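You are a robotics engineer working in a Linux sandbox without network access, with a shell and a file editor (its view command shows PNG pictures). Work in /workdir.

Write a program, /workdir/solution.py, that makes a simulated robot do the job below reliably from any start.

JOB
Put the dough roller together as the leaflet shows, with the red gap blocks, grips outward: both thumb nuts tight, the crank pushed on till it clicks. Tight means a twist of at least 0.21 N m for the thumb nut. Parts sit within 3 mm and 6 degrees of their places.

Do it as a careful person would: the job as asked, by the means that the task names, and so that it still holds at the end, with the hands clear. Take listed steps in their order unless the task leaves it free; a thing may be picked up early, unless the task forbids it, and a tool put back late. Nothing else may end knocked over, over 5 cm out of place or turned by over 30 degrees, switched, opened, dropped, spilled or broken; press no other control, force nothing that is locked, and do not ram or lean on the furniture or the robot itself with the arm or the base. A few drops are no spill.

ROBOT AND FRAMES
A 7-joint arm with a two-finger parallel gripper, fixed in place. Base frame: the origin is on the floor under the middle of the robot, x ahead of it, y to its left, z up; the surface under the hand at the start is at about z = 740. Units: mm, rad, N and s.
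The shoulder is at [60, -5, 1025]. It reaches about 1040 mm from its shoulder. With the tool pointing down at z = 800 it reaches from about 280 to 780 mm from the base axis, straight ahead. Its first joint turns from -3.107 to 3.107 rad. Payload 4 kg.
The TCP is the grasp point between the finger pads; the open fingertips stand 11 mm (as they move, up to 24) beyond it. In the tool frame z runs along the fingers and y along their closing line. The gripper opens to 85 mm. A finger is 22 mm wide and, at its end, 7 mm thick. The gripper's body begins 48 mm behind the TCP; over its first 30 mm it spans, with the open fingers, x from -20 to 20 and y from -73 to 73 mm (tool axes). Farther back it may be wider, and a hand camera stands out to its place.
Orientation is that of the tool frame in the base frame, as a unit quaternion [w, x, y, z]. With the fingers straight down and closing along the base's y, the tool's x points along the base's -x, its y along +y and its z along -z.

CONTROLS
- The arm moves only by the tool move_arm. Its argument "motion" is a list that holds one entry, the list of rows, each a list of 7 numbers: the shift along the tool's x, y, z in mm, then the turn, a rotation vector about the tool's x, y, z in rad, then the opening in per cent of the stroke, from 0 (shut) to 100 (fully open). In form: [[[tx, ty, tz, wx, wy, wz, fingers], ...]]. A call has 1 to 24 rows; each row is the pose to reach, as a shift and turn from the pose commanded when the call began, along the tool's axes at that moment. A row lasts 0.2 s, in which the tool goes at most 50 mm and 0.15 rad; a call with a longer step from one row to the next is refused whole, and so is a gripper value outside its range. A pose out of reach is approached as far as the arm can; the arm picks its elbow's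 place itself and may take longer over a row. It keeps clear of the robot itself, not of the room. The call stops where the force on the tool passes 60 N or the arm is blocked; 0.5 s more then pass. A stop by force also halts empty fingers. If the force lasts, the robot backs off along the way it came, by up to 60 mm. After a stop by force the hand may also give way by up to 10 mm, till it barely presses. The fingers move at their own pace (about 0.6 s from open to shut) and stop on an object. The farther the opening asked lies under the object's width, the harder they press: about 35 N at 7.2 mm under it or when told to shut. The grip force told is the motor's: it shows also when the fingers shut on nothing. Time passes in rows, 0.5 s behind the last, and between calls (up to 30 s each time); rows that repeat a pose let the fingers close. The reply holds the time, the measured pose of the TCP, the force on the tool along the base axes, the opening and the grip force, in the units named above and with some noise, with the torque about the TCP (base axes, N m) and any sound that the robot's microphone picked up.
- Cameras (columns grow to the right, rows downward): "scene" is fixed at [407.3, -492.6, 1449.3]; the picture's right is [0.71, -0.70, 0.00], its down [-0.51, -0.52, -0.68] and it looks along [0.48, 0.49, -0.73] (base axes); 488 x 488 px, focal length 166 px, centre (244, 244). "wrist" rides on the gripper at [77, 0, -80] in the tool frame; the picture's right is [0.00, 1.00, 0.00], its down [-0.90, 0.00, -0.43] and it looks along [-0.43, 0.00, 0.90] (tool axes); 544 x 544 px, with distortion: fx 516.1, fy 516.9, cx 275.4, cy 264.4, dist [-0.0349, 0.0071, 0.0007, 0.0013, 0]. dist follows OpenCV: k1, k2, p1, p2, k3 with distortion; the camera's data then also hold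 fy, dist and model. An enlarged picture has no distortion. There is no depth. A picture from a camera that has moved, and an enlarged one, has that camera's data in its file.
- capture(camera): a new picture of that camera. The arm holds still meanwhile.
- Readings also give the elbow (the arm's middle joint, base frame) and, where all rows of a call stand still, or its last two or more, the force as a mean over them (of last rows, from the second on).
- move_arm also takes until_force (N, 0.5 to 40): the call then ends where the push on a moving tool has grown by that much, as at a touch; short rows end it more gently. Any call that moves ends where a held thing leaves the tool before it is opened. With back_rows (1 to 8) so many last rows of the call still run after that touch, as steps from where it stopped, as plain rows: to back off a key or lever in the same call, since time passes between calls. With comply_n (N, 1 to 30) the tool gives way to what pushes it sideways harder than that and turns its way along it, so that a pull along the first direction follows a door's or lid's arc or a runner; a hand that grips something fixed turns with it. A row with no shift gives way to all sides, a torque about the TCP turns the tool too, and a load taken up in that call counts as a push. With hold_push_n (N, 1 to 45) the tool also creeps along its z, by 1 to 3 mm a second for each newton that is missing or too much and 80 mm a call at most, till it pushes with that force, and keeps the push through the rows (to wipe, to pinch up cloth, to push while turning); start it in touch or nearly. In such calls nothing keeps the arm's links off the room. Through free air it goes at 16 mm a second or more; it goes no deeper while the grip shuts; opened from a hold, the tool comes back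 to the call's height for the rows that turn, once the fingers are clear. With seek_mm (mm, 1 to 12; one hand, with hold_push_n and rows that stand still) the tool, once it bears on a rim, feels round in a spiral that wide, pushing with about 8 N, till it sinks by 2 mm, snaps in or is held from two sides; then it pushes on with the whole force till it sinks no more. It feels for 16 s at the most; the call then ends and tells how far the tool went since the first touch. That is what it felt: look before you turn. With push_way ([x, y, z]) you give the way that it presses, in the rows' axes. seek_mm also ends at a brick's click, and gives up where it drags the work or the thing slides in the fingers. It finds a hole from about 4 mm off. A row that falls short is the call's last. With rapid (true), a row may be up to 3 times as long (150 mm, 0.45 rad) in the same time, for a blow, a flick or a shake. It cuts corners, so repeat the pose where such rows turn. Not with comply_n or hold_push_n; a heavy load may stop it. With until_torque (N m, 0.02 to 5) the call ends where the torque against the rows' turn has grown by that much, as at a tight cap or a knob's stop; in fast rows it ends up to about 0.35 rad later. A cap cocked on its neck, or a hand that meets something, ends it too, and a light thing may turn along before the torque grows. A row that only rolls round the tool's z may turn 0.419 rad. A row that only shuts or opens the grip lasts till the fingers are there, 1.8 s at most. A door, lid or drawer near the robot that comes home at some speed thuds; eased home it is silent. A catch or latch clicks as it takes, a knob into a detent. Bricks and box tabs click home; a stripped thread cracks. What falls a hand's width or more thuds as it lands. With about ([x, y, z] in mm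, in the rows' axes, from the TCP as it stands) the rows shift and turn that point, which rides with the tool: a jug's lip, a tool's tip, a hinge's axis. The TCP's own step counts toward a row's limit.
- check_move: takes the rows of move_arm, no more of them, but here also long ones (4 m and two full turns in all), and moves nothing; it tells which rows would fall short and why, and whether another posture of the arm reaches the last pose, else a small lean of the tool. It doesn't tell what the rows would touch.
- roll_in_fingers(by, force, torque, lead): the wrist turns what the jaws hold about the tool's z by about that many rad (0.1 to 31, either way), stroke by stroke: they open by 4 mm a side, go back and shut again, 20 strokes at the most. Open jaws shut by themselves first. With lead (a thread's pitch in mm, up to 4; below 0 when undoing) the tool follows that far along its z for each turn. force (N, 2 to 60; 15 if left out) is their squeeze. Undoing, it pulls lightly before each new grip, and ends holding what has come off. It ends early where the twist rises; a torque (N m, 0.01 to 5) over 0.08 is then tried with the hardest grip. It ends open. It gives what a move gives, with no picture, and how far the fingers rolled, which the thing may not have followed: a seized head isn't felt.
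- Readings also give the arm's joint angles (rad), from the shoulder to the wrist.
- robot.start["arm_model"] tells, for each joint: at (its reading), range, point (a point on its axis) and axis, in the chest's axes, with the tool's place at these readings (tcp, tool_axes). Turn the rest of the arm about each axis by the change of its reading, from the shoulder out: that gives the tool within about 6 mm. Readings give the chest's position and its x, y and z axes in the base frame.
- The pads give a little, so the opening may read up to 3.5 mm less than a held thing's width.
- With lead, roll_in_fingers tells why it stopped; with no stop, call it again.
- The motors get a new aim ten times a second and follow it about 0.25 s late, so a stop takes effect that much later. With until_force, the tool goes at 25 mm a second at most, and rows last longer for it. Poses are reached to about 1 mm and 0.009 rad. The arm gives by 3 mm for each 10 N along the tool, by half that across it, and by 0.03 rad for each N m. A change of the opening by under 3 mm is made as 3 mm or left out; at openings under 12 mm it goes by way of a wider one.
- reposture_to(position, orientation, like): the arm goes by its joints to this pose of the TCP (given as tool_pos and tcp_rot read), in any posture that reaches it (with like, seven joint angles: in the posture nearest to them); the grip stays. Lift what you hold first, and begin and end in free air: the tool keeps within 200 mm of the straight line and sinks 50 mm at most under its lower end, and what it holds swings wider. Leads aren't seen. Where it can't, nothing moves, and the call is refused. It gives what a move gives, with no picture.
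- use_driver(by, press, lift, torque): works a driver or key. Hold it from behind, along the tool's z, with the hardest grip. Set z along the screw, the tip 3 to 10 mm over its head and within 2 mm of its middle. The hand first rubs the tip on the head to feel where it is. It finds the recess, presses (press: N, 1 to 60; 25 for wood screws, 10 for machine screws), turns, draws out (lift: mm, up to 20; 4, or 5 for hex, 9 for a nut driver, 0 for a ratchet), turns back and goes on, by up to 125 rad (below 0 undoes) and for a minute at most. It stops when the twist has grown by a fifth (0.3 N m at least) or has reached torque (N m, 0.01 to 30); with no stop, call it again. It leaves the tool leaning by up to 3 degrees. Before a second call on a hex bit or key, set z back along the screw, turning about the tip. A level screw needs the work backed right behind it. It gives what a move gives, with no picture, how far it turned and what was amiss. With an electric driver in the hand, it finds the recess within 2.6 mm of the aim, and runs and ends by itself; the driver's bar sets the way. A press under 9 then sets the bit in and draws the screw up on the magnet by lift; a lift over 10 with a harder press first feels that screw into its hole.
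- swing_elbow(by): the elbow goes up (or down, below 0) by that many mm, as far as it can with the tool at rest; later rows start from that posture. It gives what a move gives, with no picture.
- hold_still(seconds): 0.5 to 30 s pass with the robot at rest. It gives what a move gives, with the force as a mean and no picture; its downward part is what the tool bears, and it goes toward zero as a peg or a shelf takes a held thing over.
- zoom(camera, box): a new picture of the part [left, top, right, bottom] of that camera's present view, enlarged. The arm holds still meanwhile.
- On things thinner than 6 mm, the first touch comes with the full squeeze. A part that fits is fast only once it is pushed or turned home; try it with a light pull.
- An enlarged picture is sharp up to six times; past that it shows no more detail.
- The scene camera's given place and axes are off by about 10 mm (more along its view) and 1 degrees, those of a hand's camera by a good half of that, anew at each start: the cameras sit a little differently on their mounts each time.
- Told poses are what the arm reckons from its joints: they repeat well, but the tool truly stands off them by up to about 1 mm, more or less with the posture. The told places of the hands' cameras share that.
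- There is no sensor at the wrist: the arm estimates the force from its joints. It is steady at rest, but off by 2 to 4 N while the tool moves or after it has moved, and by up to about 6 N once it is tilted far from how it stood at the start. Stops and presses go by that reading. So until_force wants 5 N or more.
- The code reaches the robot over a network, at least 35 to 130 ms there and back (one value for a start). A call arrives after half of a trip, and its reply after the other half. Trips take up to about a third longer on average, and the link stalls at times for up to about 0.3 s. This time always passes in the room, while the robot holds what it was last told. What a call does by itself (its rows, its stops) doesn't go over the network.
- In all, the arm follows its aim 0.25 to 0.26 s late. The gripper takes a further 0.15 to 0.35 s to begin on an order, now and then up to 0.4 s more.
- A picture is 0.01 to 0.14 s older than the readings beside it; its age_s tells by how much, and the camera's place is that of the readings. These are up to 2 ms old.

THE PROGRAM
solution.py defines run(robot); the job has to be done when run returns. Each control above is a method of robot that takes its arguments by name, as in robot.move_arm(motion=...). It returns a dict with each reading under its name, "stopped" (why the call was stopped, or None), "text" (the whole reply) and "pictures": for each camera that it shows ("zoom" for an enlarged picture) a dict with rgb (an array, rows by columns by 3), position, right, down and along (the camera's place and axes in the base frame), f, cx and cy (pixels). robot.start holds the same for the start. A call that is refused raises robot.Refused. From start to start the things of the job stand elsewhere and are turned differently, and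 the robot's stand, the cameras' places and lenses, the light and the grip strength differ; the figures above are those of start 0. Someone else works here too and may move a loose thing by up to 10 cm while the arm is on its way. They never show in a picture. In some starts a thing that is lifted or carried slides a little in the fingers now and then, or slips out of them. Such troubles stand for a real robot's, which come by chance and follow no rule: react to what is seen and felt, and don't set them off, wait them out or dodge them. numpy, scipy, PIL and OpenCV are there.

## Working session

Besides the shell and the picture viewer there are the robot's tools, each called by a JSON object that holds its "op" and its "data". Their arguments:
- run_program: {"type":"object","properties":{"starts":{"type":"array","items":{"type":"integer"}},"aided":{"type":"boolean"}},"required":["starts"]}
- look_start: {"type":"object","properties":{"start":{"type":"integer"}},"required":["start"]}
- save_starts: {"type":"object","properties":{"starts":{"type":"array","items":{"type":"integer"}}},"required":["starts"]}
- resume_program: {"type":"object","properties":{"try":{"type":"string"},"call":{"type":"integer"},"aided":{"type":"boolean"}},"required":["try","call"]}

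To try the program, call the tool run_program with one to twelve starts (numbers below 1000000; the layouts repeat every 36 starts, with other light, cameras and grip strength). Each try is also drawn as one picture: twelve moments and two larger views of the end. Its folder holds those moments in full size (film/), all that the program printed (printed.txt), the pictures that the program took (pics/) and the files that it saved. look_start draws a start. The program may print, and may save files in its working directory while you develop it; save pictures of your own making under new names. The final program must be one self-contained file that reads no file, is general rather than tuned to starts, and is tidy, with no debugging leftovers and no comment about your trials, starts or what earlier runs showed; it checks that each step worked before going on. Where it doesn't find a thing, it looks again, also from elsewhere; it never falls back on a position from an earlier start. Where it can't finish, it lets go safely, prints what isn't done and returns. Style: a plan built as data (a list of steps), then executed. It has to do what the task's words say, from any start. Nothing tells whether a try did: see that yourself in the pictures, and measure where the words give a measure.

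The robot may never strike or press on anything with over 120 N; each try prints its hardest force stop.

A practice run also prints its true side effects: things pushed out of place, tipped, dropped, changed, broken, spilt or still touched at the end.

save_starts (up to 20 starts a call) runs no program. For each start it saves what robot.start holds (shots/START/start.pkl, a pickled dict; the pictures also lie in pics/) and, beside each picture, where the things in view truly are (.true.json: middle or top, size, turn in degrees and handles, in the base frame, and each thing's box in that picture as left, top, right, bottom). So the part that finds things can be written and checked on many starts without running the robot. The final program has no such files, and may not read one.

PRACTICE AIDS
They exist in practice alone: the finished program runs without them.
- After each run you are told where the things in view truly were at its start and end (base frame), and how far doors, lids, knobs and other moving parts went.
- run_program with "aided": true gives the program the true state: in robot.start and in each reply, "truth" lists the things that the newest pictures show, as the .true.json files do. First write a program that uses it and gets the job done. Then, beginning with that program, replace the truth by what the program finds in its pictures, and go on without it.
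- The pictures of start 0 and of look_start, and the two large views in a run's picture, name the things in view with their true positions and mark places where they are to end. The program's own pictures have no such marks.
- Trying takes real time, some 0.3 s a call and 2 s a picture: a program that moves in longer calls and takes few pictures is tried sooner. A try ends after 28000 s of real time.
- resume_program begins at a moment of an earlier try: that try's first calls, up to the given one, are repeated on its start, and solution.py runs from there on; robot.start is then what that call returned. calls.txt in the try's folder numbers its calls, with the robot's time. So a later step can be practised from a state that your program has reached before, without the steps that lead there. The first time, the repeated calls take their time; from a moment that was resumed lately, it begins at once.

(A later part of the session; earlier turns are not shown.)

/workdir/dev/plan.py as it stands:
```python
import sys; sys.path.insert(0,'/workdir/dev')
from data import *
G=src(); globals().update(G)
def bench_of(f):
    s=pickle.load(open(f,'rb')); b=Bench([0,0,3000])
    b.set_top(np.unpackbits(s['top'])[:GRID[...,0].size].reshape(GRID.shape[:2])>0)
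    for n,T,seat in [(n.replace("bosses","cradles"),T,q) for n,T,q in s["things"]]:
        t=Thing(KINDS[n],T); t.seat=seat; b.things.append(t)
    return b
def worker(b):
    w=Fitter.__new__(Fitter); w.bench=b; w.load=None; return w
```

```bash
cd /workdir/dev && (timeout 550 python t38.py 2 8 13 14 24 3 7 10 11 16 17 19 > /tmp/a.txt & timeout 550 python t38.py 22 32 33 34 29 21 4 23 15 12 27 18 > /tmp/b.txt; wait); cat /tmp/a.txt /tmp/b.txt | cut -c1-200
```

```text
22 [688.0, -54.0] -173.0 {31: [-40], 38: [-40]}
32 [627.0, -88.0] -150.0 {31: [-40, -30, -20, -10], 38: [-40, -30, -20]}
33 [585.0, -99.0] -166.0 {31: [-40, -30], 38: [-40]}
34 [632.0, 158.0] 157.0 {31: [-40, -30, -20, -10, 0, 10, 20, 30, 40], 38: [-40, -10, 0, 10, 20, 30, 40]}
29 [568.0, -10.0] 143.0 {31: [20, 30, 40], 38: [30, 40]}Traceback (most recent call last):
  File "/workdir/dev/t38.py", line 18, in <module>
    b,f=bench_for(n); crank=b.named('crank')[0]; T=b.frame.pose@shift(107.7,SLOT_Y,STEEL_Z)@turn(X,-90); crank.pose=T; ok={}
        ~~~~~~~~~^^^
  File "/workdir/dev/t38.py", line 10, in bench_for
    l=th['dough roller leaflet']; L=b.named('leaflet')[0]; L.pose=shift(l['centre'][0]-355,l['centre'][1]+60,0)@L.pose
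      ~~^^^^^^^^^^^^^^^^^^^^^^^^
KeyError: 'dough roller leaflet'
Traceback (most recent call last):
  File "/workdir/dev/t38.py", line 18, in <module>
    b,f=bench_for(n); crank=b.named('crank')[0]; T=b.frame.pose@shift(107.7,SLOT_Y,STEEL_Z)@turn(X,-90); crank.pose=T; ok={}
        ~~~~~~~~~^^^
  File "/workdir/dev/t38.py", line 10, in bench_for
    l=th['dough roller leaflet']; L=b.named('leaflet')[0]; L.pose=shift(l['centre'][0]-355,l['centre'][1]+60,0)@L.pose
      ~~^^^^^^^^^^^^^^^^^^^^^^^^
KeyError: 'dough roller leaflet'
```

```bash
cd /workdir && wc -l src/*.py && ls dev runs | head -120
```

```text
  236 src/a_geom.py
  113 src/b_parts.py
  224 src/c_edges.py
  150 src/d_search.py
  138 src/d_things.py
  158 src/e_arm.py
  132 src/f_bench.py
  256 src/g_grasps.py
  190 src/h_scout.py
  348 src/i_work.py
   38 src/j_plan.py
 1983 total
dev:
base0.py
build.py
collect_main.py
d1.py
d2.py
d3.py
data.py
dims.py
e30.py
e31.py
e32.py
e33.py
e34.py
e35.py
e36.py
e37.py
ed.py
gt0.pkl
gt1.pkl
hand.py
hooks.py
log.sh
m.png
m2.png
mont.py
mount9.npy
mounts.pkl
o0
o1
plan.py
sheet.py
sheet_scene0.png
sheet_scene1.png
sheet_scene2.png
sheet_wrist0.png
sheet_wrist1.png
sheet_wrist2.png
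sv0.pkl
sv1.pkl
t1.py
t10.py
t11.py
t12.py
t13.py
t14.py
t15.py
t2.py
t20.py
t21.py
t22.py
t23.py
t24.py
t25.py
t26.py
t27.py
t28.py
t29.py
t3.py
t30.py
t31.py
t32.py
t33.py
t34.py
t35.py
t36.py
t37.py
t38.py
t4.py
t5.py
t6.py
t7.py
t8.py
t9.py
tab.py

runs:
002_start1
004_start9
005_start9
006_start9
007_start9
008_start9
009_start9
010_start32
011_start13
011_start32
012_start0
012_start1
012_start10
012_start11
012_start2
012_start3
012_start4
012_start5
012_start6
012_start7
012_start8
012_start9
013_start13
013_start15
013_start16
013_start21
013_start24
013_start26
013_start34
014_start4
015_start4
016_start9
017_start10
017_start3
018_start10
018_start11
018_start13
018_start3
019_start0
019_start1
019_start13
019_start15
019_start2
```

```bash
cd /workdir && cat src/j_plan.py src/g_grasps.py
```

```text
# ---------------------------------------------------------------- the plan

# seats: the part's right poses in the frame's axes; axis: its own axis whose lean tells whether it sits square;
# it goes in against `way` by the skill `finish`, from `mouth` mm out, and its guides have it from `guided` mm on;
# early: how far before the seat it may be let go to slide home; lean: the most that the tool may lean;
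# do: what carries the step out and checks it
Step = namedtuple("Step", "title part seats axis finish mouth guided way early lean do",
                  defaults=(Z, (0,), 80, Fitter.build_in))
ENDS = ((1, "crank side"), (-1, "other side"))
CRANK_SEATS = [shift(107.7, SLOT_Y, STEEL_Z) @ twin for twin in spun(X, 15)]
PLAN = [
    Step("steel roller into the slots", "steel roller", [shift(0, SLOT_Y, STEEL_Z)], X, Fitter.lower, 74, 30),
    *(Step(f"red gap block into its slot, grip outward, {end}", "red block",
           [shift(side * 81.6, SLOT_Y, BLOCK_Z) @ turn(Z, 90 - 90 * side)], unit([1, 0, 1]), Fitter.lower, 61, 44,
           early=(0, 10, 20, 30, 40), lean=52) for side, end in ENDS),
    Step("wooden roller into the slots", "wooden roller", [shift(0, SLOT_Y, WOOD_Z)], X, Fitter.lower, 34, 12),
    Step("bridge onto the studs", "bridge", [shift(0, SLOT_Y, CHEEK_TOP)], Z, Fitter.lower, 29, 11),
    *(Step(f"thumb nut tight on its stud, {end}", "thumb nut", [shift(side * CHEEK_X, SLOT_Y - side * STUD_Y, 130)], Z,
           Fitter.screw_on, 21, 11, lean=7) for side, end in ENDS),
    Step("feed table into its sockets", "feed table", [shift(0, SOCKET_Y, 14)], Z, Fitter.lower, 23, 5),
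    Step("crank pushed on till it clicks", "crank", CRANK_SEATS, X, Fitter.push_on, 23, 11, way=X),
    Step("crank's handle straight down", "crank", CRANK_SEATS, X, None, 1, 0, way=X, do=Fitter.hang_crank),
]


def run(robot):
    worker, left = Fitter(robot), list(PLAN)
    try:
        if not restore(worker, left):  # dev
            worker.take_stock()
        while left:
            keep(worker, left)  # dev
            left[0].do(worker, left[0])
            left.pop(0)
    except (Trouble, robot.Refused) as trouble:
        print(f"Stopped: {trouble}. Not done: {'; '.join(step.title for step in left)}.")


# ---------------------------------------------------------------- grasps, and choosing among them

# tool: the tool's pose in the part's axes
Grasp = namedtuple("Grasp", "tool width cost")
# part: a pose of the part; it comes and goes along `way` for `mouth` mm; lean: the most that the tool may lean there;
# early: how far the part has still to slide by itself from there; floor: a level that the hand has to stay over
Spot = namedtuple("Spot", "part way mouth cost lean early floor", defaults=(Z, 20, 0, 80, 0, TABLE))
# opening: that of the open fingers; back: where the open hand comes from or goes to
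Hold = namedtuple("Hold", "cost spot tool opening back")


def pinch(point, closing, pointing, width, depth, cost=0):
    """The two grasps (camera on either side) whose fingertips stand `depth` mm beyond the point."""
    at = np.asarray(point, float) + (depth - fingertip(width)) * pointing
    return [Grasp(pose(np.c_[np.cross(y, pointing), y, pointing], at), width, cost) for y in (closing, -closing)]


def downward(axis, degrees):
    return -turn(axis, degrees)[:3, 2]


def all_round(point, closing, width, step, depths, cost, asides=(0,)):
    """Grasps on one closing line from all its sides, with the pads `asides` mm off it."""
    grasps = []
    for degrees, depth, aside in itertools.product(range(0, 360, step), depths, asides):
        pointing = turn(closing, degrees)[:3, :3] @ np.roll(closing, 1)
        grasps += pinch(point + aside * np.cross(closing, pointing), closing, pointing, width, depth, cost - depth + abs(aside))
    return grasps


def face_grasps(closing, low, high, cost):
    """Grasps on two opposite faces of a box; the less of them the pads cover, the more they cost."""
    size, middle = np.subtract(high, low), np.add(high, low) / 2
    face = np.array(list(itertools.product(*(np.arange(0.5, s) - s / 2 for s in np.where(closing, 1, size)))))
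    grasps = []
    for grasp in all_round(middle, closing, size @ closing, 15, (-2.5, 2, 6), 0, (-10, -5, 0, 5, 10)):
        x, _, z = apply(inv(grasp.tool), middle + face).T
        covered = ((np.abs(x) < 10.5) & (z < fingertip(grasp.width) - 0.5)).sum()
        if covered > 28:
            grasps.append(grasp._replace(cost=cost + 1500 / covered))
    return grasps


def roller_grasps():
    return [g for x, pitch, depth in itertools.product((0.5, -12, 13, -24, 25), range(-32, 33, 8), (10, 4))
            for g in pinch((x, 0, 0), Y, downward(Y, pitch), 36, depth, abs(x) + 4 * (10 - depth))]


def block_grasps():
    grasps = []
    for pitch, out in itertools.product(range(-20, 71, 10), (0, 3.5)):
        sin, cos = np.sin(np.radians(pitch)), np.cos(np.radians(pitch))
        z = 12 + 7 * abs(sin)
        x = 5.5 + out + (11 * cos if pitch >= 0 else (11 - (27.9 - z) * sin) / cos)
        grasps += pinch((x, 0, z), Y, downward(Y, pitch), 14, 0, 1.5 * out)
    tab = (3.4, -7, 11), (16, 7, 27.9)
    faces = [(X, (-16, -7, 11), (16, 7, 22.1), -3), (Y, *tab, 8), (Z, *tab, 14), (Y, (0, -9.9, 0.3), (3.4, 9.9, 27.9), 10),
             (Z, (-13.2, -6, 0), (3.4, 6, 27.9), 8)]
    return grasps + [g for face in faces for g in face_grasps(*face)]


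def bar_grasps(point, width, depth, rolls, pitches):
    """Grasps across a round bar that runs along x."""
    return [g for pitch, roll in itertools.product(pitches, rolls)
            for g in pinch(point, turn(X, roll)[:3, 1], turn(X, roll)[:3, :3] @ downward(Y, pitch), width, depth)]


def bridge_grasps():
    grasps = [g._replace(cost=x) for x in (0, 28)
              for g in bar_grasps((x, 0, 7), 13.8, 6, range(-180, 180, 15), range(-30, 31, 10))]
    return grasps + all_round((CHEEK_X, 0, 4), Y, 64, 15, (3,), 70)


def crank_grasps():
    grasps = [g._replace(cost=cost) for point, cost in (((15, 37, 0), 0), ((31, 37, 0), 16), ((-16, 0, 0), 90))
              for g in bar_grasps(point, 21.4, 7, range(-180, 180, 20), range(-30, 31, 10))]
    return grasps + all_round((19.3, 37, 0), X, 51.4, 15, (5,), 90) + all_round((-11, 0, 0), X, 22, 15, (5,), 90)


def nut_grasps():
    upright = [g for pitch in (0, 2, 4, 6) for g in pinch((0, 0, 11), Y, downward(Y, pitch), 29.5, 6.5, 8 * pitch)]
    on_faces = [g for depth in (-2, 3, 8) for g in pinch((0, 0, 7.5), Z, X, 15, depth, 30 - depth)]
    on_rim = [all_round((0, 0, 10), Y, 29.5, 10, (depth,), cost, (-6, 0, 6))[::2] for depth, cost in ((3, 14), (-1.5, 50))]
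    return upright + on_faces + sum(on_rim, [])


def feed_grasps():
    grasps = all_round((0, 0, 60.6), Y, 53.8, 15, (6,), 60) + all_round((0, 0, 60.6), Z, 4.8, 30, (-12,), 50)
    grasps += [g for z in (42, 28, 14) for g in all_round((SOCKET_X, 0, z), X, 8, 15, (6,), 82 - z)]
    for roll, y in itertools.product(range(-90, 91, 10), (-16, -8, 0, 8, 16)):
        sin, cos = abs(np.sin(np.radians(roll))), np.cos(np.radians(roll))
        if y * roll <= 0:
            grasps += pinch((55.5, y, 64.8 + max(8 * sin, 11 * sin - 3 * cos)), X, downward(X, roll), 4.6, 0,
                            0.1 * abs(y + 16 * np.sin(np.radians(roll))))
    return grasps


# twins: turns that leave the part as it is; parks: its directions that point up where it is put down for a new grasp
Handling = namedtuple("Handling", "grasps twins parks")
HANDLING = {
    "steel roller": Handling(roller_grasps, spun(X, 10), [Z]),
    "wooden roller": Handling(roller_grasps, [a @ b for a in spun(Z, 180) for b in spun(X, 10)], [Z]),
    "red block": Handling(block_grasps, [np.eye(4)], [Z, Y, -Y, X, -X, -Z]),
    "bridge": Handling(bridge_grasps, spun(Z, 180), tipped([29, 90, 180])),
    "thumb nut": Handling(nut_grasps, spun(Z, 20), [Z, X, -Z]),
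    "feed table": Handling(feed_grasps, spun(Z, 180), tipped([68.5, 90, 180])),
    "crank": Handling(crank_grasps, [np.eye(4)], [Z, -Z])}


@lru_cache(None)
def grasps_of(name):
    """The part's grasps in which only the pads touch it."""
    shape = KINDS[name].shape
    return [g for g in HANDLING[name].grasps() if clearance(fingers(g.width + 2), g.tool, shape, np.eye(4)) > 0.3
            and clearance(WRIST, g.tool, shape, np.eye(4)) > 3]


def strain(spot, tool):
    """A cost for poses of the tool at a spot that are hard on the arm; endless for those out of reach."""
    lean, roll = lean_of(tool), np.abs(roll_of(tool))
    able = (lean < spot.lean) & (roll < 166) & reachable(tool) & reachable(shift(spot.way * spot.mouth) @ tool)
    cost = (lean / 20) ** 2 + (np.maximum(roll - 60, 0) / 50) ** 2 + (np.maximum(30 - reach_left(tool), 0) / 12) ** 2
    return np.where(able, spot.cost + cost, np.inf)


def best_hold(bench, thing, spots, grasp):
    """The best way to have the part in this grasp at any of the spots, or None."""
    options = []
    for spot in spots:
        tool = spot.part @ grasp.tool
        if lean_of(tool) < spot.lean:
            missed = sum(max(gap(tool, T)) < 12 for T in bench.missed)
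            options.append((float(strain(spot, tool)) + 50 * missed, spot, tool))
    best, lay = Hold(np.inf, None, None, None, None), thing.pose
    for cost, spot, tool in sorted(options, key=lambda option: option[0]):
        if cost + 2 < best.cost:
            hold = free_hold(bench, thing, spot, tool, grasp.width)
            if hold is not None and cost + hold.cost < best.cost:
                best = hold._replace(cost=cost + hold.cost)
    thing.pose = lay
    return best if best.spot else None


def free_hold(bench, thing, spot, tool, width):
    """How the hand can come to and go from the part at this spot; the cost tells how tight that is."""
    least = 8
    for out in np.linspace(0, spot.mouth, int(spot.mouth / 20) + 2):
        thing.pose = shift(spot.way * out) @ spot.part
        least = min(least, bench.hand_room(shift(spot.way * out) @ tool, width, [thing], least))
        if least < 1.2:
            return None
    thing.pose, holds = spot.part, []
    for spread, away in itertools.product((18, 9), (-tool[:3, 2], Z)):
        room, back = least, shift(55 * away) @ tool
        for T in [tool] + between(tool, back, 19, 10):
            room = min(room, bench.hand_room(T, width + spread, [thing], room)) if room >= 1.2 else room
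        if room >= 1.2 and reachable(back):
            holds.append(Hold(16 / room + (18 - spread) / 3, spot, tool, width + spread, back))
            if room == least:
                break
    return min(holds, key=lambda hold: hold.cost, default=None)


def ways_out(bench, thing):
    """Spots for the part as it lies: straight up if it comes free that way, else to the sides where it does."""
    def spot(way):
        for out in range(5, 170, 5):
            room = bench.room(thing.shape, shift(way * out) @ thing.pose, [thing])
            if room < least:
                return []
            if room > 7 and out >= 20:
                return [Spot(thing.pose, way, out, out / 20)]
        return []

    least = min(bench.room(thing.shape, thing.pose, [thing]), 0) - 1.5
    sides = [turn(Z, yaw)[:3, :3] @ unit([1, 0, rise]) for yaw in range(0, 360, 30) for rise in (2, 0.7, 0.15)]
    return spot(Z) or sorted(sum(map(spot, sides), []), key=lambda s: s.mouth)[:6] or [Spot(thing.pose, Z, 80)]


def parking_spots(bench, thing):
    """Spots in free, handy places of the table where the part could be put down."""
    shape, handling = thing.shape, HANDLING[thing.name]
    cells = GRID[::3, ::3][cv2.erode(bench.top.astype(np.uint8), np.ones((15, 15), np.uint8))[::3, ::3] > 0]
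    places = []
    for level in (TABLE, BOARD):
        points = cells + (level + 14) * Z
        free = np.minimum(np.abs(points[:, 1:2] - bench.ends).min(1) - 50, 130)
        edge = np.full(len(points), -1e3)
        for other in bench.things:
            local = apply(inv(other.pose), points)
            if other.name == "board":
                edge = np.maximum(edge, (BOARD_SHAPE.high - np.abs(local))[:, :2].min(1))
            elif other is not thing:
                free = np.minimum(free, other.shape.distance(local))
        edge *= 1 if level == BOARD else -1
        out = np.linalg.norm((points - SHOULDER)[:, :2], axis=1)
        score = free - 0.3 * np.abs(out - 520) - 0.08 * np.linalg.norm(points - thing.middle, axis=1)
        fits = (free > shape.radius + 12) & (edge > shape.radius + 6)
        places += [(s, p, level) for s, p in zip(score[fits], points[fits])]
    chosen = []
    for _, point, level in sorted(places, key=lambda place: -place[0]):
        if len(chosen) < 3 and all(np.linalg.norm(point - other) > 110 for other, _ in chosen):
            chosen.append((point, level))
    return [Spot(resting(shape, up, level + 2, yaw, point), early=2, floor=level) for point, level in chosen
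            for up in handling.parks for yaw in range(0, 360, 360 if shape is NUT and up[2] else 40)]


def twinned(thing, spots):
    return [spot._replace(part=spot.part @ twin) for spot in spots for twin in HANDLING[thing.name].twins]


class Planner:
    """Finds the cheapest chain of carries that takes a part to its seat, by way of the table if need be.

    `costs` has a row for each site (where the part lies, its seat, places to park it) and a column for each grasp.
    An entry is a hopeful guess till a chain needs it; then its hold is worked out and kept in `holds`."""

    def __init__(self, bench, thing, seats):
        self.bench, self.thing, self.grasps, self.holds = bench, thing, grasps_of(thing.name), {}
        sites = [ways_out(bench, thing), seats, *([spot] for spot in parking_spots(bench, thing))]
        self.sites = [twinned(thing, spots) for spots in sites]
        tools = np.array([g.tool for g in self.grasps])
        hands = np.array([apply(g.tool, np.vstack([fingers(g.width).corners, WRIST.corners])) for g in self.grasps])

        def guess(spot):
            room = np.minimum((hands @ spot.part[2, :3]).min(1) + spot.part[2, 3] - spot.floor, 8)
            return np.where(room < 1.2, np.inf, strain(spot, spot.part @ tools) + 16 / np.maximum(room, 1))

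        self.costs = np.array([np.min([guess(spot) for spot in spots], 0) for spots in self.sites])
        self.costs += [g.cost / 2 for g in self.grasps]

    def cheapest_chain(self):
        """Pairs of site and grasp, two for each carry."""
        left = np.where(np.arange(len(self.sites)) == 1, 0, np.inf)
        for _ in range(4):
            onward = (self.costs[1:] + left[1:, None]).min(0)
            left = np.minimum(left, (self.costs + onward).min(1) + 30)
        chain, site = [], 0
        while site != 1 and np.isfinite(left[site]):
            number = int((self.costs[site] + onward).argmin())
            chain += [(site, number), (1 + int((self.costs[1:, number] + left[1:]).argmin()), number)]
            site = chain[-1][0]
        return chain

    def first_carry(self):
        """The first two pairs of the cheapest chain that can be done; none if there is no such chain."""
        while True:
            chain = self.cheapest_chain()
            unknown = next((pair for pair in chain if pair not in self.holds), None)
            if unknown is None:
                return chain[:2]
            grasp = self.grasps[unknown[1]]
            hold = self.holds[unknown] = best_hold(self.bench, self.thing, self.sites[unknown[0]], grasp)
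            self.costs[unknown] = np.inf if hold is None else hold.cost + grasp.cost / 2
```

```bash
cd /workdir && cat src/i_work.py
```

```text
# ---------------------------------------------------------------- handling the parts

NUDGES = [(0, 0), (1.3, 0), (-1.3, 0), (0, 1.4), (0, -1.4), (2.5, 1), (-2.5, -1), (-1, 2.5), (1, -2.5)]
THREAD_PITCH, NUT_TORQUE = 1.25, 0.36


class Carrier(Scout):
    """Picks parts up, keeps track of them in the fingers, and puts them down."""

    def seat_spots(self, step):
        frame = self.bench.frame.pose
        way = frame[:3, :3] @ step.way
        return [Spot(shift(way * early) @ frame @ seat, way, step.mouth - early, early / 2, step.lean, early)
                for seat in step.seats for early in step.early]

    def plan_carry(self, thing, step):
        """A grasp, how to take the part with it, where to bring it, and whether that is its seat."""
        bench, arm = self.bench, self.arm
        planner = Planner(bench, thing, self.seat_spots(step))
        for _ in range(120):
            carry = planner.first_carry()
            if not carry:
                break
            grasp, (pick, put) = planner.grasps[carry[0][1]], (planner.holds[pair] for pair in carry)
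            lifted, poised = (shift(hold.spot.way * hold.spot.mouth) @ hold.tool for hold in (pick, put))
            there = self.route(pick.back)
            way = None if there is None else sum(there, []) + [pick.tool, lifted]
            if way is None or not arm.reaches(way):
                planner.costs[carry[0]] = np.inf
                continue
            routes = bench.routes(lifted, roll_of(lifted), poised, grasp.width, (thing, inv(grasp.tool)))
            if any(arm.reaches(way + sum(legs, []) + [put.tool]) for legs in itertools.islice(routes, 3)):
                note("plan", thing.name, "site", carry[1][0], "width", grasp.width, "cost", float(grasp.cost), pick.cost, put.cost, "lean", lean_of(pick.tool), lean_of(put.tool), "roll", roll_of(pick.tool), roll_of(put.tool), "early", put.spot.early, "open", pick.opening, put.opening, "tries", _, len(planner.holds), "chain", len(planner.cheapest_chain()) // 2)  # dev
                return grasp, pick, put, carry[1][0] == 1
            planner.costs[carry[1]] = np.inf
        raise Trouble(f"no way was found to carry the {thing.name}")

    def take_hold(self, thing, grasp, hold):
        arm, others = self.arm, self.bench.others(thing)
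        thing.pose, self.origin = hold.spot.part, hold.spot
        if not self.travel(hold.back):
            raise Trouble(f"the hand can't get to the {thing.name}")
        view = self.look(thing.middle, thing.shape.radius + 20)
        T = fit([view], thing.shape, thing.pose, others, (3, 2, 1.2, 0.8, 0.6), near(thing.pose, 1, 1.5))
        score = merit([view], thing.kind, T, others)
        note("before grasp", score, offset(thing.pose, T))  # dev
        show([view], [(thing.shape, T)], others)  # dev
        if score < 0.25 and view.shows(thing.shape, thing.pose, others):
            raise Trouble(f"the {thing.name} is no longer where it was")
        change = T @ inv(thing.pose) if score >= 0.25 else np.eye(4)
        thing.pose, tool, back = change @ thing.pose, change @ hold.tool, change @ hold.back
        arm.asked = hold.opening
        arm.go(back)
        arm.grip(hold.opening)
        if arm.follow([tool], 8, until_force=9) and gap(arm.tool, tool)[0] > 2:
            self.bench.missed.append(tool)
            arm.go(back)
            raise Trouble(f"the hand met something on its way to the {thing.name}")
        arm.grip(0)
        note("gripped", arm.opening, arm.reply["finger_force"], arm.force, offset(np.eye(4), inv(arm.tool) @ tool))  # dev
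        along_pads = (inv(arm.tool) @ tool)[:3, 3] * (1, 0, 1)
        self.load, self.width = (thing, shift(along_pads) @ inv(grasp.tool)), grasp.width
        if not self.holding() or arm.opening > grasp.width + 1.5:
            self.bench.missed.append(tool)
            self.let_go(hold)
            raise Trouble(f"the fingers missed the {thing.name}")

    def holding(self):
        return self.load is not None and self.arm.opening > max(self.width - 8, self.width / 2)

    def lift(self, spot):
        arm = self.arm
        if arm.follow([shift(spot.way * spot.mouth) @ arm.aim], 12, until_force=22) or not self.holding():
            raise Trouble(f"the {self.load[0].name} didn't come along")
        note("lifted", arm.opening, arm.force)  # dev

    def measure_load(self, view):
        """Finds how the part sits in the fingers now, also if it has slid in them."""
        (thing, held), tool = self.load, self.arm.tool
        shape, others = thing.shape, self.bench.others(thing)
        if not self.holding():
            raise Trouble(f"the {thing.name} has slipped out")

        def settled(T, reaches):
            T = fit([view], shape, T, others, reaches, near(T, (3, 1, 3), (3, 6, 2), tool))
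            colour = colour_overlap(view, thing.kind, T, zone) if shape is RED else 0.8
            return agreement([view], shape, T, others, 0) + (colour - 0.8) / 2, T

        zone = ~view.covered(self.bench.lookalikes(thing))
        kept = settled(tool @ held, (4, 2.5, 1.5, 1, 0.6))
        slid = best_of(settled(T, (2.5, 1.5, 1, 0.6)) for T in search_in_hand(view, thing.kind, held))
        score, T = slid if slid[0] > kept[0] + 0.08 else kept
        note("in hand", kept[0], offset(held, inv(tool) @ kept[1]), "or", slid[0], *(["SLID", offset(held, inv(tool) @ T)] if T is slid[1] else []))  # dev
        if score > 0.35:
            self.load, thing.pose = (thing, inv(tool) @ T), T

    def hold_for(self, spots):
        """The best way to bring the part, as it sits in the fingers, to any of the spots, or None."""
        thing, held = self.load
        return best_hold(self.bench, thing, twinned(thing, spots), Grasp(inv(held), self.width, 0))

    def poise(self, hold, step=None):
        """Brings the held part just before its spot, set right by pictures; gives the hold as it stands then."""
        arm, bench, thing = self.arm, self.bench, self.load[0]
        for _ in range(3):
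            spot, before = hold.spot, bench.frame.pose
            if not self.travel(shift(spot.way * spot.mouth) @ hold.tool):
                break
            view = self.look()
            self.measure_load(view)
            if step is not None and self.measure_frame([view]):
                change = bench.frame.pose @ inv(before)
                spot = spot._replace(part=change @ spot.part, way=change[:3, :3] @ spot.way)
            show([view], [(thing.shape, thing.pose), (FRAME, bench.frame.pose)], bench.others(bench.frame))  # dev
            tool = spot.part @ inv(self.load[1])
            if max(gap(tool, hold.tool)) < 4:
                return hold._replace(spot=spot)
            hold = self.hold_for([spot] if step is None else self.seat_spots(step))
            note("new hold", None if hold is None else hold.cost)  # dev
            if hold is None:
                break
        raise Trouble(f"the {thing.name} can't be brought to its place")

    def short_of(self, spot):
        """How far (mm) the held part still is from the spot, along its way."""
        return ((self.arm.tool @ self.load[1])[:3, 3] - spot.part[:3, 3]) @ spot.way

    def feed_in(self, spot, force, beyond):
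        """Moves the held part along its way till it bears on something; gives how far it is from the spot."""
        self.arm.follow([shift(-spot.way * beyond) @ spot.part @ inv(self.load[1])], 5, until_force=force)
        note("fed in", self.short_of(spot), self.arm.force, self.arm.reply["stopped"])  # dev
        if not self.holding():
            raise Trouble(f"the {self.load[0].name} has slipped out")
        return self.short_of(spot)

    def let_go(self, hold):
        arm, (thing, held) = self.arm, self.load
        thing.pose, self.load = arm.tool @ held, None
        arm.grip(hold.opening)
        arm.follow([shift(hold.back[:3, 3] - hold.tool[:3, 3]) @ arm.aim], 15)
        self.open_wide()

    def open_wide(self):
        if self.arm.asked < STROKE and self.bench.hand_room(self.arm.tool, STROKE) > 4:
            self.arm.grip(STROKE)

    def put_down(self, hold):
        hold = self.poise(hold)
        self.feed_in(hold.spot, 7, 12)
        self.let_go(hold)

    def free_hand(self):
        """After trouble: puts a held part down in a free place, and opens the fingers clear of things."""
        arm, bench = self.arm, self.bench
        if self.holding():
            thing = self.load[0]
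            try:
                hold = self.hold_for(parking_spots(bench, thing)) or self.hold_for([self.origin])
                if hold is not None:
                    self.put_down(hold)
            except Trouble:
                pass
        if self.holding():
            arm.follow([shift(0, 0, TABLE - lowest(thing.shape, arm.tool @ self.load[1])) @ arm.aim], 8, until_force=7)
            self.let_go(Hold(0, None, arm.aim, arm.opening + 10, arm.aim @ shift(0, 0, -50)))
        elif self.load is not None:
            thing, held = self.load
            thing.pose, self.load = arm.tool @ held, None
            thing.pose = shift(0, 0, TABLE + 10 - lowest(thing.shape, thing.pose)) @ thing.pose
            arm.grip(self.width + 8)
            arm.follow([within_reach(shift(0, 0, 40) @ arm.aim)], 15, until_force=15)
        self.open_wide()


class Fitter(Carrier):
    """Builds the parts in. Each of the skills `lower`, `screw_on` and `push_on` begins with the part before its seat."""

    def enter(self, hold, step, force):
        """Feeds the held part in till its guides have it, feeling round if it bears on a rim; gives the spot so found."""
        arm, frame = self.arm, self.bench.frame.pose[:3, :3]
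        across = frame @ (np.c_[X, Y] if step.way[2] else np.c_[Z, Y])
        for nudge in NUDGES:
            spot = hold.spot._replace(part=shift(across @ nudge) @ hold.spot.part)
            if self.short_of(spot) + spot.early > step.guided:
                arm.go(shift(spot.way * spot.mouth) @ spot.part @ inv(self.load[1]), mm=10)
            short = self.feed_in(spot, force, 0 if spot.early else 2.5)
            if short + spot.early < step.guided:
                return spot
            arm.go(shift(spot.way * (spot.mouth - short)) @ arm.aim, mm=10)
            self.measure_load(self.look())
        raise Trouble(f"the {self.load[0].name} doesn't go in")

    def lower(self, hold, step):
        spot = self.enter(hold, step, 9)
        if self.short_of(spot) > 3:
            self.feed_in(spot, 12, 0)
        self.let_go(hold)

    def screw_on(self, hold, step):
        arm, nut = self.arm, self.load[0]
        spot = self.enter(hold, step, 7)
        for _ in range(6):
            short = self.short_of(spot)
            reply = arm.take(self.robot.roll_in_fingers(by=31, force=20, torque=NUT_TORQUE, lead=THREAD_PITCH))
            note("rolled", self.short_of(spot), reply["text"])  # dev
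            if reply["stopped"] or self.short_of(spot) > short - 0.3:
                break
        nut.fast = "torque asked" in (reply["stopped"] or "")
        self.let_go(hold)

    def push_on(self, hold, step):
        arm, crank = self.arm, self.load[0]
        arm.heard.clear()
        spot = self.enter(hold, step, 10)
        for force, beyond in ((20, 3), (30, 6), (30, 9)):
            if not arm.heard:
                self.feed_in(spot, force, beyond)
        note("pushed", arm.heard)  # dev
        crank.fast = any("snap" in sound or "click" in sound for sound in arm.heard)
        arm.follow([shift(spot.way * max(self.short_of(spot), 0)) @ spot.part @ inv(self.load[1])], 3)
        self.let_go(hold)

    def misfit(self, thing, step):
        """How far (mm) the part is from its seat: along the way in, and else (with 2 degrees of lean for a mm)."""
        T = inv(self.bench.frame.pose) @ thing.pose
        misfits = []
        for seat in step.seats:
            off = T[:3, 3] - seat[:3, 3]
            lean = min(angle(T[:3, :3] @ step.axis, (seat @ twin)[:3, :3] @ step.axis) for twin in HANDLING[thing.name].twins)
            misfits.append((max(np.linalg.norm(np.cross(off, step.way)), lean / 2), off @ step.way))
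        across, along = min(misfits)
        return along, across

    def in_place(self, thing, step):
        along, across = self.misfit(thing, step)
        return abs(along) < 2.6 and across < (4.5 if thing.fast else 2.8)

    def look_at_seat(self, thing, step):
        """Measures the part if it sits in its seat or on the way into it, twice if in doubt; tells whether it does."""
        bench, views = self.bench, []
        for _ in range(2):
            views += self.views_of(thing, 2, 300, 140, [view.eye for view in views])
            if not self.measure_frame(views):
                self.follow_frame()
            frame, others = bench.frame.pose, bench.others(thing)
            guesses = [frame @ shift(step.way * out) @ seat for seat in step.seats for out in range(0, step.mouth, 6)]
            poses = [fit(views, thing.shape, T, others, (4, 2, 1.2, 0.8), near(T, 5, 8)) for T in guesses]
            score, T = best_of((merit(views, thing.kind, T, others), T) for T in poses)
            if score > 0.33:
                thing.pose = T
            note("at seat?", thing.name, score, *map(float, self.misfit(thing, step)))  # dev
            show(views, [(thing.shape, thing.pose), (FRAME, frame)], bench.others(bench.frame))  # dev
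            if score < 0.2 or score > 0.33 and self.in_place(thing, step):
                break
        return score > 0.33

    def hold_through(self, thing, spots):
        """The cost, grasp and holds of the best way to have the part at each of these lists of spots in turn."""
        options = [(np.inf, None, [])]
        for grasp in grasps_of(thing.name):
            holds = list(itertools.takewhile(bool, (best_hold(self.bench, thing, choice, grasp) for choice in spots)))
            if len(holds) == len(spots):
                options.append((grasp.cost / 2 + sum(hold.cost for hold in holds), grasp, holds))
        return min(options, key=lambda option: option[0])

    def advance(self, thing, step):
        """Takes the part to its seat and fits it, or to a place from where it can be taken better."""
        along, across = self.misfit(thing, step)
        if along < step.guided and across < 4.5 and step.finish is not Fitter.lower:
            spot = Spot(thing.pose, self.bench.frame.pose[:3, :3] @ step.way, 0, 0, step.lean)
            _, grasp, holds = self.hold_through(thing, [twinned(thing, [spot])])
            if not holds:
                raise Trouble(f"the hand can't get at the {thing.name}")
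            self.take_hold(thing, grasp, holds[0])
            seat = spot._replace(part=shift(-spot.way * along) @ thing.pose, mouth=step.mouth)
            return step.finish(self, holds[0]._replace(spot=seat), step)
        grasp, pick, put, to_seat = self.plan_carry(thing, step)
        self.take_hold(thing, grasp, pick)
        self.lift(pick.spot)
        if to_seat:
            step.finish(self, self.poise(put, step), step)
        else:
            self.put_down(put)

    def build_in(self, step):
        """Does one step of the plan, and sees that the part sits."""
        bench = self.bench
        loose = [thing for thing in bench.named(step.part) if thing.seat is None]
        if not loose:
            loose = [Thing(KINDS[step.part], shift(0, 0, 200) @ bench.frame.pose)]
            self.find_again(loose[0])
            bench.things += loose
        thing = min(loose, key=lambda thing: np.linalg.norm(thing.middle - bench.frame.middle))
        complaint = f"the {step.part} doesn't sit"
        self.arm.bumps.clear()
        bench.missed.clear()
        for _ in range(9):
            try:
                along, across = self.misfit(thing, step)
                if not (across < 25 and along < step.mouth + 25 and self.look_at_seat(thing, step)):
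                    self.inspect(thing)
                if self.in_place(thing, step) and (thing.fast or step.finish is Fitter.lower):
                    thing.seat = inv(bench.frame.pose) @ thing.pose
                    return
                self.advance(thing, step)
            except Trouble as trouble:
                note("TROUBLE", trouble, self.arm.tool)  # dev
                complaint = str(trouble)
                self.free_hand()
        raise Trouble(complaint)

    def swing_crank(self, crank, degrees):
        """Turns the crank by its handle: by that much, or by as much of it as one grasp handily allows."""
        arm, axis, options = self.arm, self.bench.frame.pose @ shift(0, SLOT_Y, STEEL_Z), []
        for stroke in {np.clip(degrees, -most, most) for most in (50, 33, 20)}:
            arc = [axis @ turn(X, part) @ inv(axis) @ crank.pose for part in np.linspace(0, stroke, 9)]
            cost, grasp, holds = self.hold_through(crank, [[Spot(T, Z, 0)] for T in arc[::4]])
            options.append((cost - 0.4 * abs(stroke), grasp, holds, arc))
        _, grasp, holds, arc = min(options, key=lambda option: option[0])
        if not holds:
            raise Trouble("the hand can't get at the crank")
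        note("swing", float(degrees), gap(arc[0], arc[-1])[1], float(grasp.cost), [round(float(h.cost), 1) for h in holds], [round(lean_of(h.tool)) for h in holds])  # dev
        self.take_hold(crank, grasp, holds[0])
        held = inv(arc[0]) @ arm.aim
        arm.follow([T @ held for T in arc[1:]], 4, 4, until_force=14)
        note("swung", arm.force, arm.reply["stopped"])  # dev
        self.let_go(min(holds, key=lambda hold: gap(hold.tool, arm.tool)[1]))

    def hang_crank(self, step):
        """Brings the crank's handle straight down, as the leaflet shows it."""
        crank = self.bench.named(step.part)[0]
        crank.seat = None
        for _ in range(9):
            _, y, z = (inv(self.bench.frame.pose) @ crank.pose)[:3, 1]
            off = np.degrees(np.arctan2(y, -z))
            note("crank off", float(off))  # dev
            if abs(off) < 3.5:
                return
            try:
                self.swing_crank(crank, -off)
            except Trouble as trouble:
                note("TROUBLE", trouble, self.arm.tool)  # dev
                self.free_hand()
            if not (self.look_at_seat(crank, step) and self.in_place(crank, step)):
                raise Trouble("the crank no longer sits")
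        raise Trouble("the crank's handle doesn't come down")
```

```bash
cd /workdir && cat src/e_arm.py src/f_bench.py
```

```text
# ---------------------------------------------------------------- the arm

SHOULDER, UPPER_ARM, FOREARM, HAND_LENGTH = np.array([60, 0, 1025]), 421, 314.3, 309.5
ARM_LENGTH, WRIST_BEND = 731, 114


class Trouble(Exception):
    """A step could not be done this time."""


def wrist_centre(tool):
    return tool[..., :3, 3] - HAND_LENGTH * tool[..., :3, 2] - SHOULDER


def reach_left(tool):
    """How much farther (mm) the arm could stretch or fold with the tool at this pose."""
    stretch = np.linalg.norm(wrist_centre(tool), axis=-1)
    return np.minimum(ARM_LENGTH - stretch, stretch - 290)


def forearm(tool):
    """The elbow, taken to stand straight up, and the wrist."""
    centre = wrist_centre(tool)
    stretch, out = np.linalg.norm(centre, axis=-1, keepdims=True), unit(centre)
    along = np.clip((stretch ** 2 + UPPER_ARM ** 2 - FOREARM ** 2) / (2 * stretch), -UPPER_ARM, UPPER_ARM)
    return SHOULDER + along * out + np.sqrt(UPPER_ARM ** 2 - along ** 2) * unit(Z - out[..., 2:] * out), SHOULDER + centre


def reachable(tool, spare=0):
    elbow, wrist = forearm(tool)
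    return (reach_left(tool) > spare) & (angle(wrist - elbow, tool[..., :3, 2]) < WRIST_BEND)


def lean_of(tool):
    return angle(tool[..., :3, 2], -Z)


def roll_of(tool):
    """About the last joint's angle (degrees) with the elbow up: 0 has the camera on the far side."""
    x, z = tool[..., :3, 0], tool[..., :3, 2]
    upright = x + (z - Z) * x[..., 2:] / np.maximum(1 - z[..., 2:], 1e-6)
    return (heading(upright) - heading(wrist_centre(tool)) + 180) % 360 - 180


def tool_at(at, pointing, roll):
    tool = shift(at) @ swing(-Z, pointing)
    way = heading(np.asarray(at) - HAND_LENGTH * unit(pointing) - SHOULDER)
    return tool @ turn(Z, way + roll + 180) @ DOWN


def within_reach(tool, spare=6):
    """The pose drawn toward the shoulder, level, till the arm reaches it."""
    centre = wrist_centre(tool)
    excess = np.linalg.norm(centre[:2]) - np.sqrt(max((ARM_LENGTH - spare) ** 2 - centre[2] ** 2, 0))
    return shift(-max(excess, 0) * unit(centre * (1, 1, 0))) @ tool


def between(A, B, mm, degrees):
    """Poses from A (left out) to B in even steps of at most that size."""
    distance, turned = gap(A, B)
    count = max(1, int(np.ceil(max(distance / mm, turned / degrees))))
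    return [nudged(A, offset(A, B) * k / count) for k in range(1, count + 1)]


def dense(path, mm, degrees):
    return [T for A, B in zip(path, path[1:]) for T in between(A, B, mm, degrees)]


def sweep(start, start_roll, goal):
    """Poses some 25 mm or 10 degrees apart from start to goal, on which the last joint keeps off its ends."""
    roll = roll_of(goal)
    if abs(roll) > 165 and roll * start_roll < 0:
        roll -= 360 * np.sign(roll)
    a, b = start[:3, 3], goal[:3, 3]
    count = int(max(abs(roll - start_roll) / 10, np.linalg.norm((b - a)[:2]) / 25, angle(start[:3, 2], goal[:3, 2]) / 10)) + 1
    return [tool_at(a + s * (b - a), (1 - s) * start[:3, 2] + s * goal[:3, 2], start_roll + s * (roll - start_roll))
            for s in np.linspace(0, 1, count + 1)]


def thinned(path, mm=1.5, degrees=1.5):
    """The path without the poses that lie on the line between those that are kept."""
    A, B = path[0], path[-1]
    whole, scale = offset(A, B), np.repeat([1 / mm, np.degrees(1) / degrees], 3)
    steps = np.array([offset(A, T) for T in path]) * scale
    shares = np.clip(steps @ (whole * scale) / max((whole * scale) @ (whole * scale), 1e-9), 0, 1)
    misses = np.linalg.norm(steps - np.outer(shares, whole * scale), axis=1)
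    k = int(misses.argmax()) if misses.max() > 1 else len(path) // 2
    if len(path) < 3 or misses.max() <= 1 and gap(A, B)[1] < 90:
        return [A, B]
    return thinned(path[:k + 1], mm, degrees)[:-1] + thinned(path[k:], mm, degrees)


class Arm:
    """The robot's controls in terms of tool poses in the base frame. `aim` is the pose that rows count from."""

    def __init__(self, robot):
        self.robot, self.asked, self.heard, self.bumps = robot, STROKE, [], []
        self.take(robot.start)

    def take(self, reply, aim=None):
        w, x, y, z = reply["tcp_rot"]
        self.tool = pose(Rotation.from_quat([x, y, z, w]).as_matrix(), reply["tool_pos"])
        self.opening, self.force = reply["gripper_width"], np.array(reply["wrist_force"])
        self.aim = self.tool if aim is None or reply["stopped"] or "commanded pose" in reply["text"] else aim
        self.heard += [line for line in reply["text"].splitlines() if line.startswith("heard")]
        self.reply = reply
        return reply

    @property
    def roll(self):
        roll = roll_of(self.tool)
        return roll + 360 * round((np.degrees(self.reply["joint angles"][6]) - roll) / 360)

    def rows(self, poses):
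        rows, last = [], np.zeros(3)
        for T in poses:
            step = inv(self.aim) @ T
            short = rotvec(step)
            last = min(short, short - 2 * np.pi * unit(short), key=lambda w: np.linalg.norm(w - last))
            rows.append([*map(float, step[:3, 3]), *map(float, last), 100 * self.asked / STROKE])
        return [rows]

    def reaches(self, poses):
        paths = (thinned([self.aim, *poses], size, size)[1:] for size in (1.5, 4, 8, 16, 32, 64))
        try:
            reply = self.robot.check_move(motion=self.rows(next(path for path in paths if len(path) <= 24)))
        except self.robot.Refused:
            return False
        return "fall short" not in reply["text"]

    def follow(self, poses, mm=45, degrees=8, **options):
        """Moves through the poses; tells whether the arm was stopped on the way."""
        steps = dense([self.aim, *poses], mm, degrees)
        for part in np.array_split(steps, -(-len(steps) // 20)):
            steps = dense([self.aim, part[0]], 48, 8.4) + list(part[1:])
            if self.take(self.robot.move_arm(motion=self.rows(steps), **options), part[-1])["stopped"]:
                return True
            if gap(self.tool, part[-1])[0] > 12:
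                return True
        return False

    def go(self, *poses, mm=45):
        """Moves through free air. After a bump it notes the place and goes back a little the way it came."""
        path = [self.aim, *dense([self.aim, *poses], 15, 3)]
        if self.follow(poses, mm):
            why = (self.reply["stopped"] or "the arm fell short").split(";")[0]
            if "held thing" not in why:
                self.bumps.append(self.tool)
                at = int(np.argmin([sum(gap(T, self.tool)) for T in path]))
                self.follow(path[max(at - 5, 0):max(at, 1)][::-1], 15)
            raise Trouble(why)
        self.aim = self.tool

    def grip(self, opening):
        self.asked = float(np.clip(opening, 0, STROKE))
        self.take(self.robot.move_arm(motion=self.rows([self.aim] * 2)), self.aim)


# ---------------------------------------------------------------- what stands on the table, and ways round it

class Thing:
    """A thing that has been seen. Once it is built in, `seat` is its pose in the frame's axes."""

    def __init__(self, kind, T):
        self.kind, self.name, self.shape = kind, kind.name, kind.shape
        self.pose, self.seat, self.fast = T, None, False

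    @property
    def middle(self):
        return apply(self.pose, self.shape.middle)


class Bench:
    """`top` marks the grid's cells on the table; the hand keeps between its `ends` (in y), where walls may stand.

    `missed` lists the poses of the tool at which a grasp has failed."""

    def __init__(self, scene_camera):
        self.things, self.top, self.ends, self.scene_camera = [], None, (-np.inf, np.inf), scene_camera
        self.missed = []

    def set_top(self, top):
        self.top, self.ends = top, (GRID[top][:, 1].min() - 20, GRID[top][:, 1].max() + 20)

    def named(self, name):
        return [thing for thing in self.things if thing.name == name]

    @property
    def frame(self):
        return self.named("frame")[0]

    def others(self, *skip):
        return [(thing.shape, thing.pose) for thing in self.things if thing not in skip]

    def lookalikes(self, thing):
        """The other things that could be taken for this one by their colour."""
        return [(other.shape, other.pose) for other in self.things
                if other is not thing and (other.shape is LEAFLET or other.kind.tint is thing.kind.tint)]

    def place_cradles(self):
        """The cradles are fixed on that board, and that end of it, where the steel roller lies at first."""
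        guesses = [board.pose @ twin for board in self.named("board") for twin in spun(Z, 180)]
        if len(guesses) == 4 and self.named("cradles"):
            cradles = self.named("cradles")[0]
            cradles.pose = min(guesses, key=lambda T: sum(gap(T, cradles.pose)))
        elif len(guesses) == 4 and self.named("steel roller"):
            middle = self.named("steel roller")[0].middle
            T = min(guesses, key=lambda T: np.linalg.norm(apply(T, STEEL_CRADLE) - middle))
            self.things.append(Thing(KINDS["cradles"], T))

    def move_frame(self, T):
        self.frame.pose = T
        for thing in self.things:
            if thing.seat is not None:
                thing.pose = T @ thing.seat

    def room(self, shape, T, skip=(), far=12):
        """How far a shape at this pose is from the table, its ends and the things on it, up to `far` mm."""
        _, y, z = apply(T, shape.corners).T
        least = min(far, z.min() - TABLE, y.min() - self.ends[0], self.ends[1] - y.max())
        for other, U in self.others(*skip):
            if least > 0:
                least = clearance(shape, T, other, U, least)
        return least

    def hand_room(self, tool, opening, skip=(), far=12):
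        """The same for the hand and forearm; only the fingers may touch the things to skip."""
        links = np.linspace(*forearm(tool), 12)
        least = min(self.room(WRIST, tool, (), far + 3) - 3, np.linalg.norm(links - self.scene_camera, axis=1).min() - 75)
        for leaflet in self.named("leaflet"):
            least = min(least, LEAFLET.distance(apply(inv(leaflet.pose), links)).min() - 55)
        return self.room(fingers(opening), tool, skip, least) if least > 0 else least

    def carry_room(self, tool, opening, load, far=12):
        """The same for the hand with its load, which is None or a thing and its pose in the tool's axes."""
        if load is None:
            return self.hand_room(tool, opening, (), far)
        thing, held = load
        kept, self.things = self.things, [other for other in self.things if other is not thing]
        least = self.room(thing.shape, tool @ held, (), self.hand_room(tool, opening, (), far))
        self.things = kept
        return least

    def clear(self, path, opening, load):
        """Whether the hand and its load keep clear along a path: by 9 mm, or less where its ends are tight."""
        ends = [(T[:3, 3], self.carry_room(T, opening, load) - 1) for T in (path[0], path[-1])]
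        for T in dense(path, 14, 7):
            need = min(9, *(least + 0.04 * np.linalg.norm(T[:3, 3] - at) for at, least in ends))
            if not reachable(T, -3) or self.carry_room(T, opening, load) < need:
                return False
        return True

    def hop(self, poses, floor, opening, load):
        """The poses, each at the least height over `floor` at which it and its neighbours are well clear."""
        def raised(T, z):
            return within_reach(shift(0, 0, z - T[2, 3]) @ T, 2)

        heights = [next((z for z in np.arange(floor, 1260, 14) if self.carry_room(raised(T, z), opening, load, 16) > 15), 1260)
                   for T in poses]
        heights = np.array([max(heights[max(k - 1, 0):k + 2]) for k in range(len(poses))])
        heights = np.minimum(np.maximum.accumulate(heights), np.maximum.accumulate(heights[::-1])[::-1])
        return [raised(T, z) for T, z in zip(poses, heights)]

    def routes(self, start, roll, goal, opening, load=None):
        """Clear ways from one pose of the tool to another, low ones first; each is a list of legs."""
        if load is None:
            straight = [start, *sweep(start, roll, goal)[1:-1], goal]
            if self.clear(straight, opening, load):
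                yield [straight[1:]]

        def backed(T, along, outward):
            centre = T[:3, 3] if load is None else apply(T @ load[1], load[0].shape.middle)
            away = (centre - self.frame.middle) * (1, 1, 0) if outward else 0 * Z
            return shift(outward * unit(away) * (np.linalg.norm(away) < 170)) @ T @ shift(0, 0, -along) if T[2, 3] < 1000 else T

        lowest_end = min(start[2, 3], goal[2, 3])
        backs = [(0, 0), *[(0, 50)] * len(self.named("frame")), (90, 0), (180, 0)]
        for floor, back in itertools.product((lowest_end + 12, max(lowest_end + 60, 980)), backs):
            first, last = backed(start, *back), backed(goal, *back)
            over = self.hop(sweep(first, roll, last), floor, opening, load)
            if over[0][2, 3] < first[2, 3]:
                over[0] = first
            if over[-1][2, 3] < last[2, 3]:
                over[-1] = last
            legs = [[first], over[:1], over[1:], [last], [goal]]
            legs = [leg for leg, before in zip(legs, [[start]] + legs) if max(gap(before[-1], leg[-1])) > 0.5]
            if self.clear([start] + sum(legs, []), opening, load):
                yield legs
```

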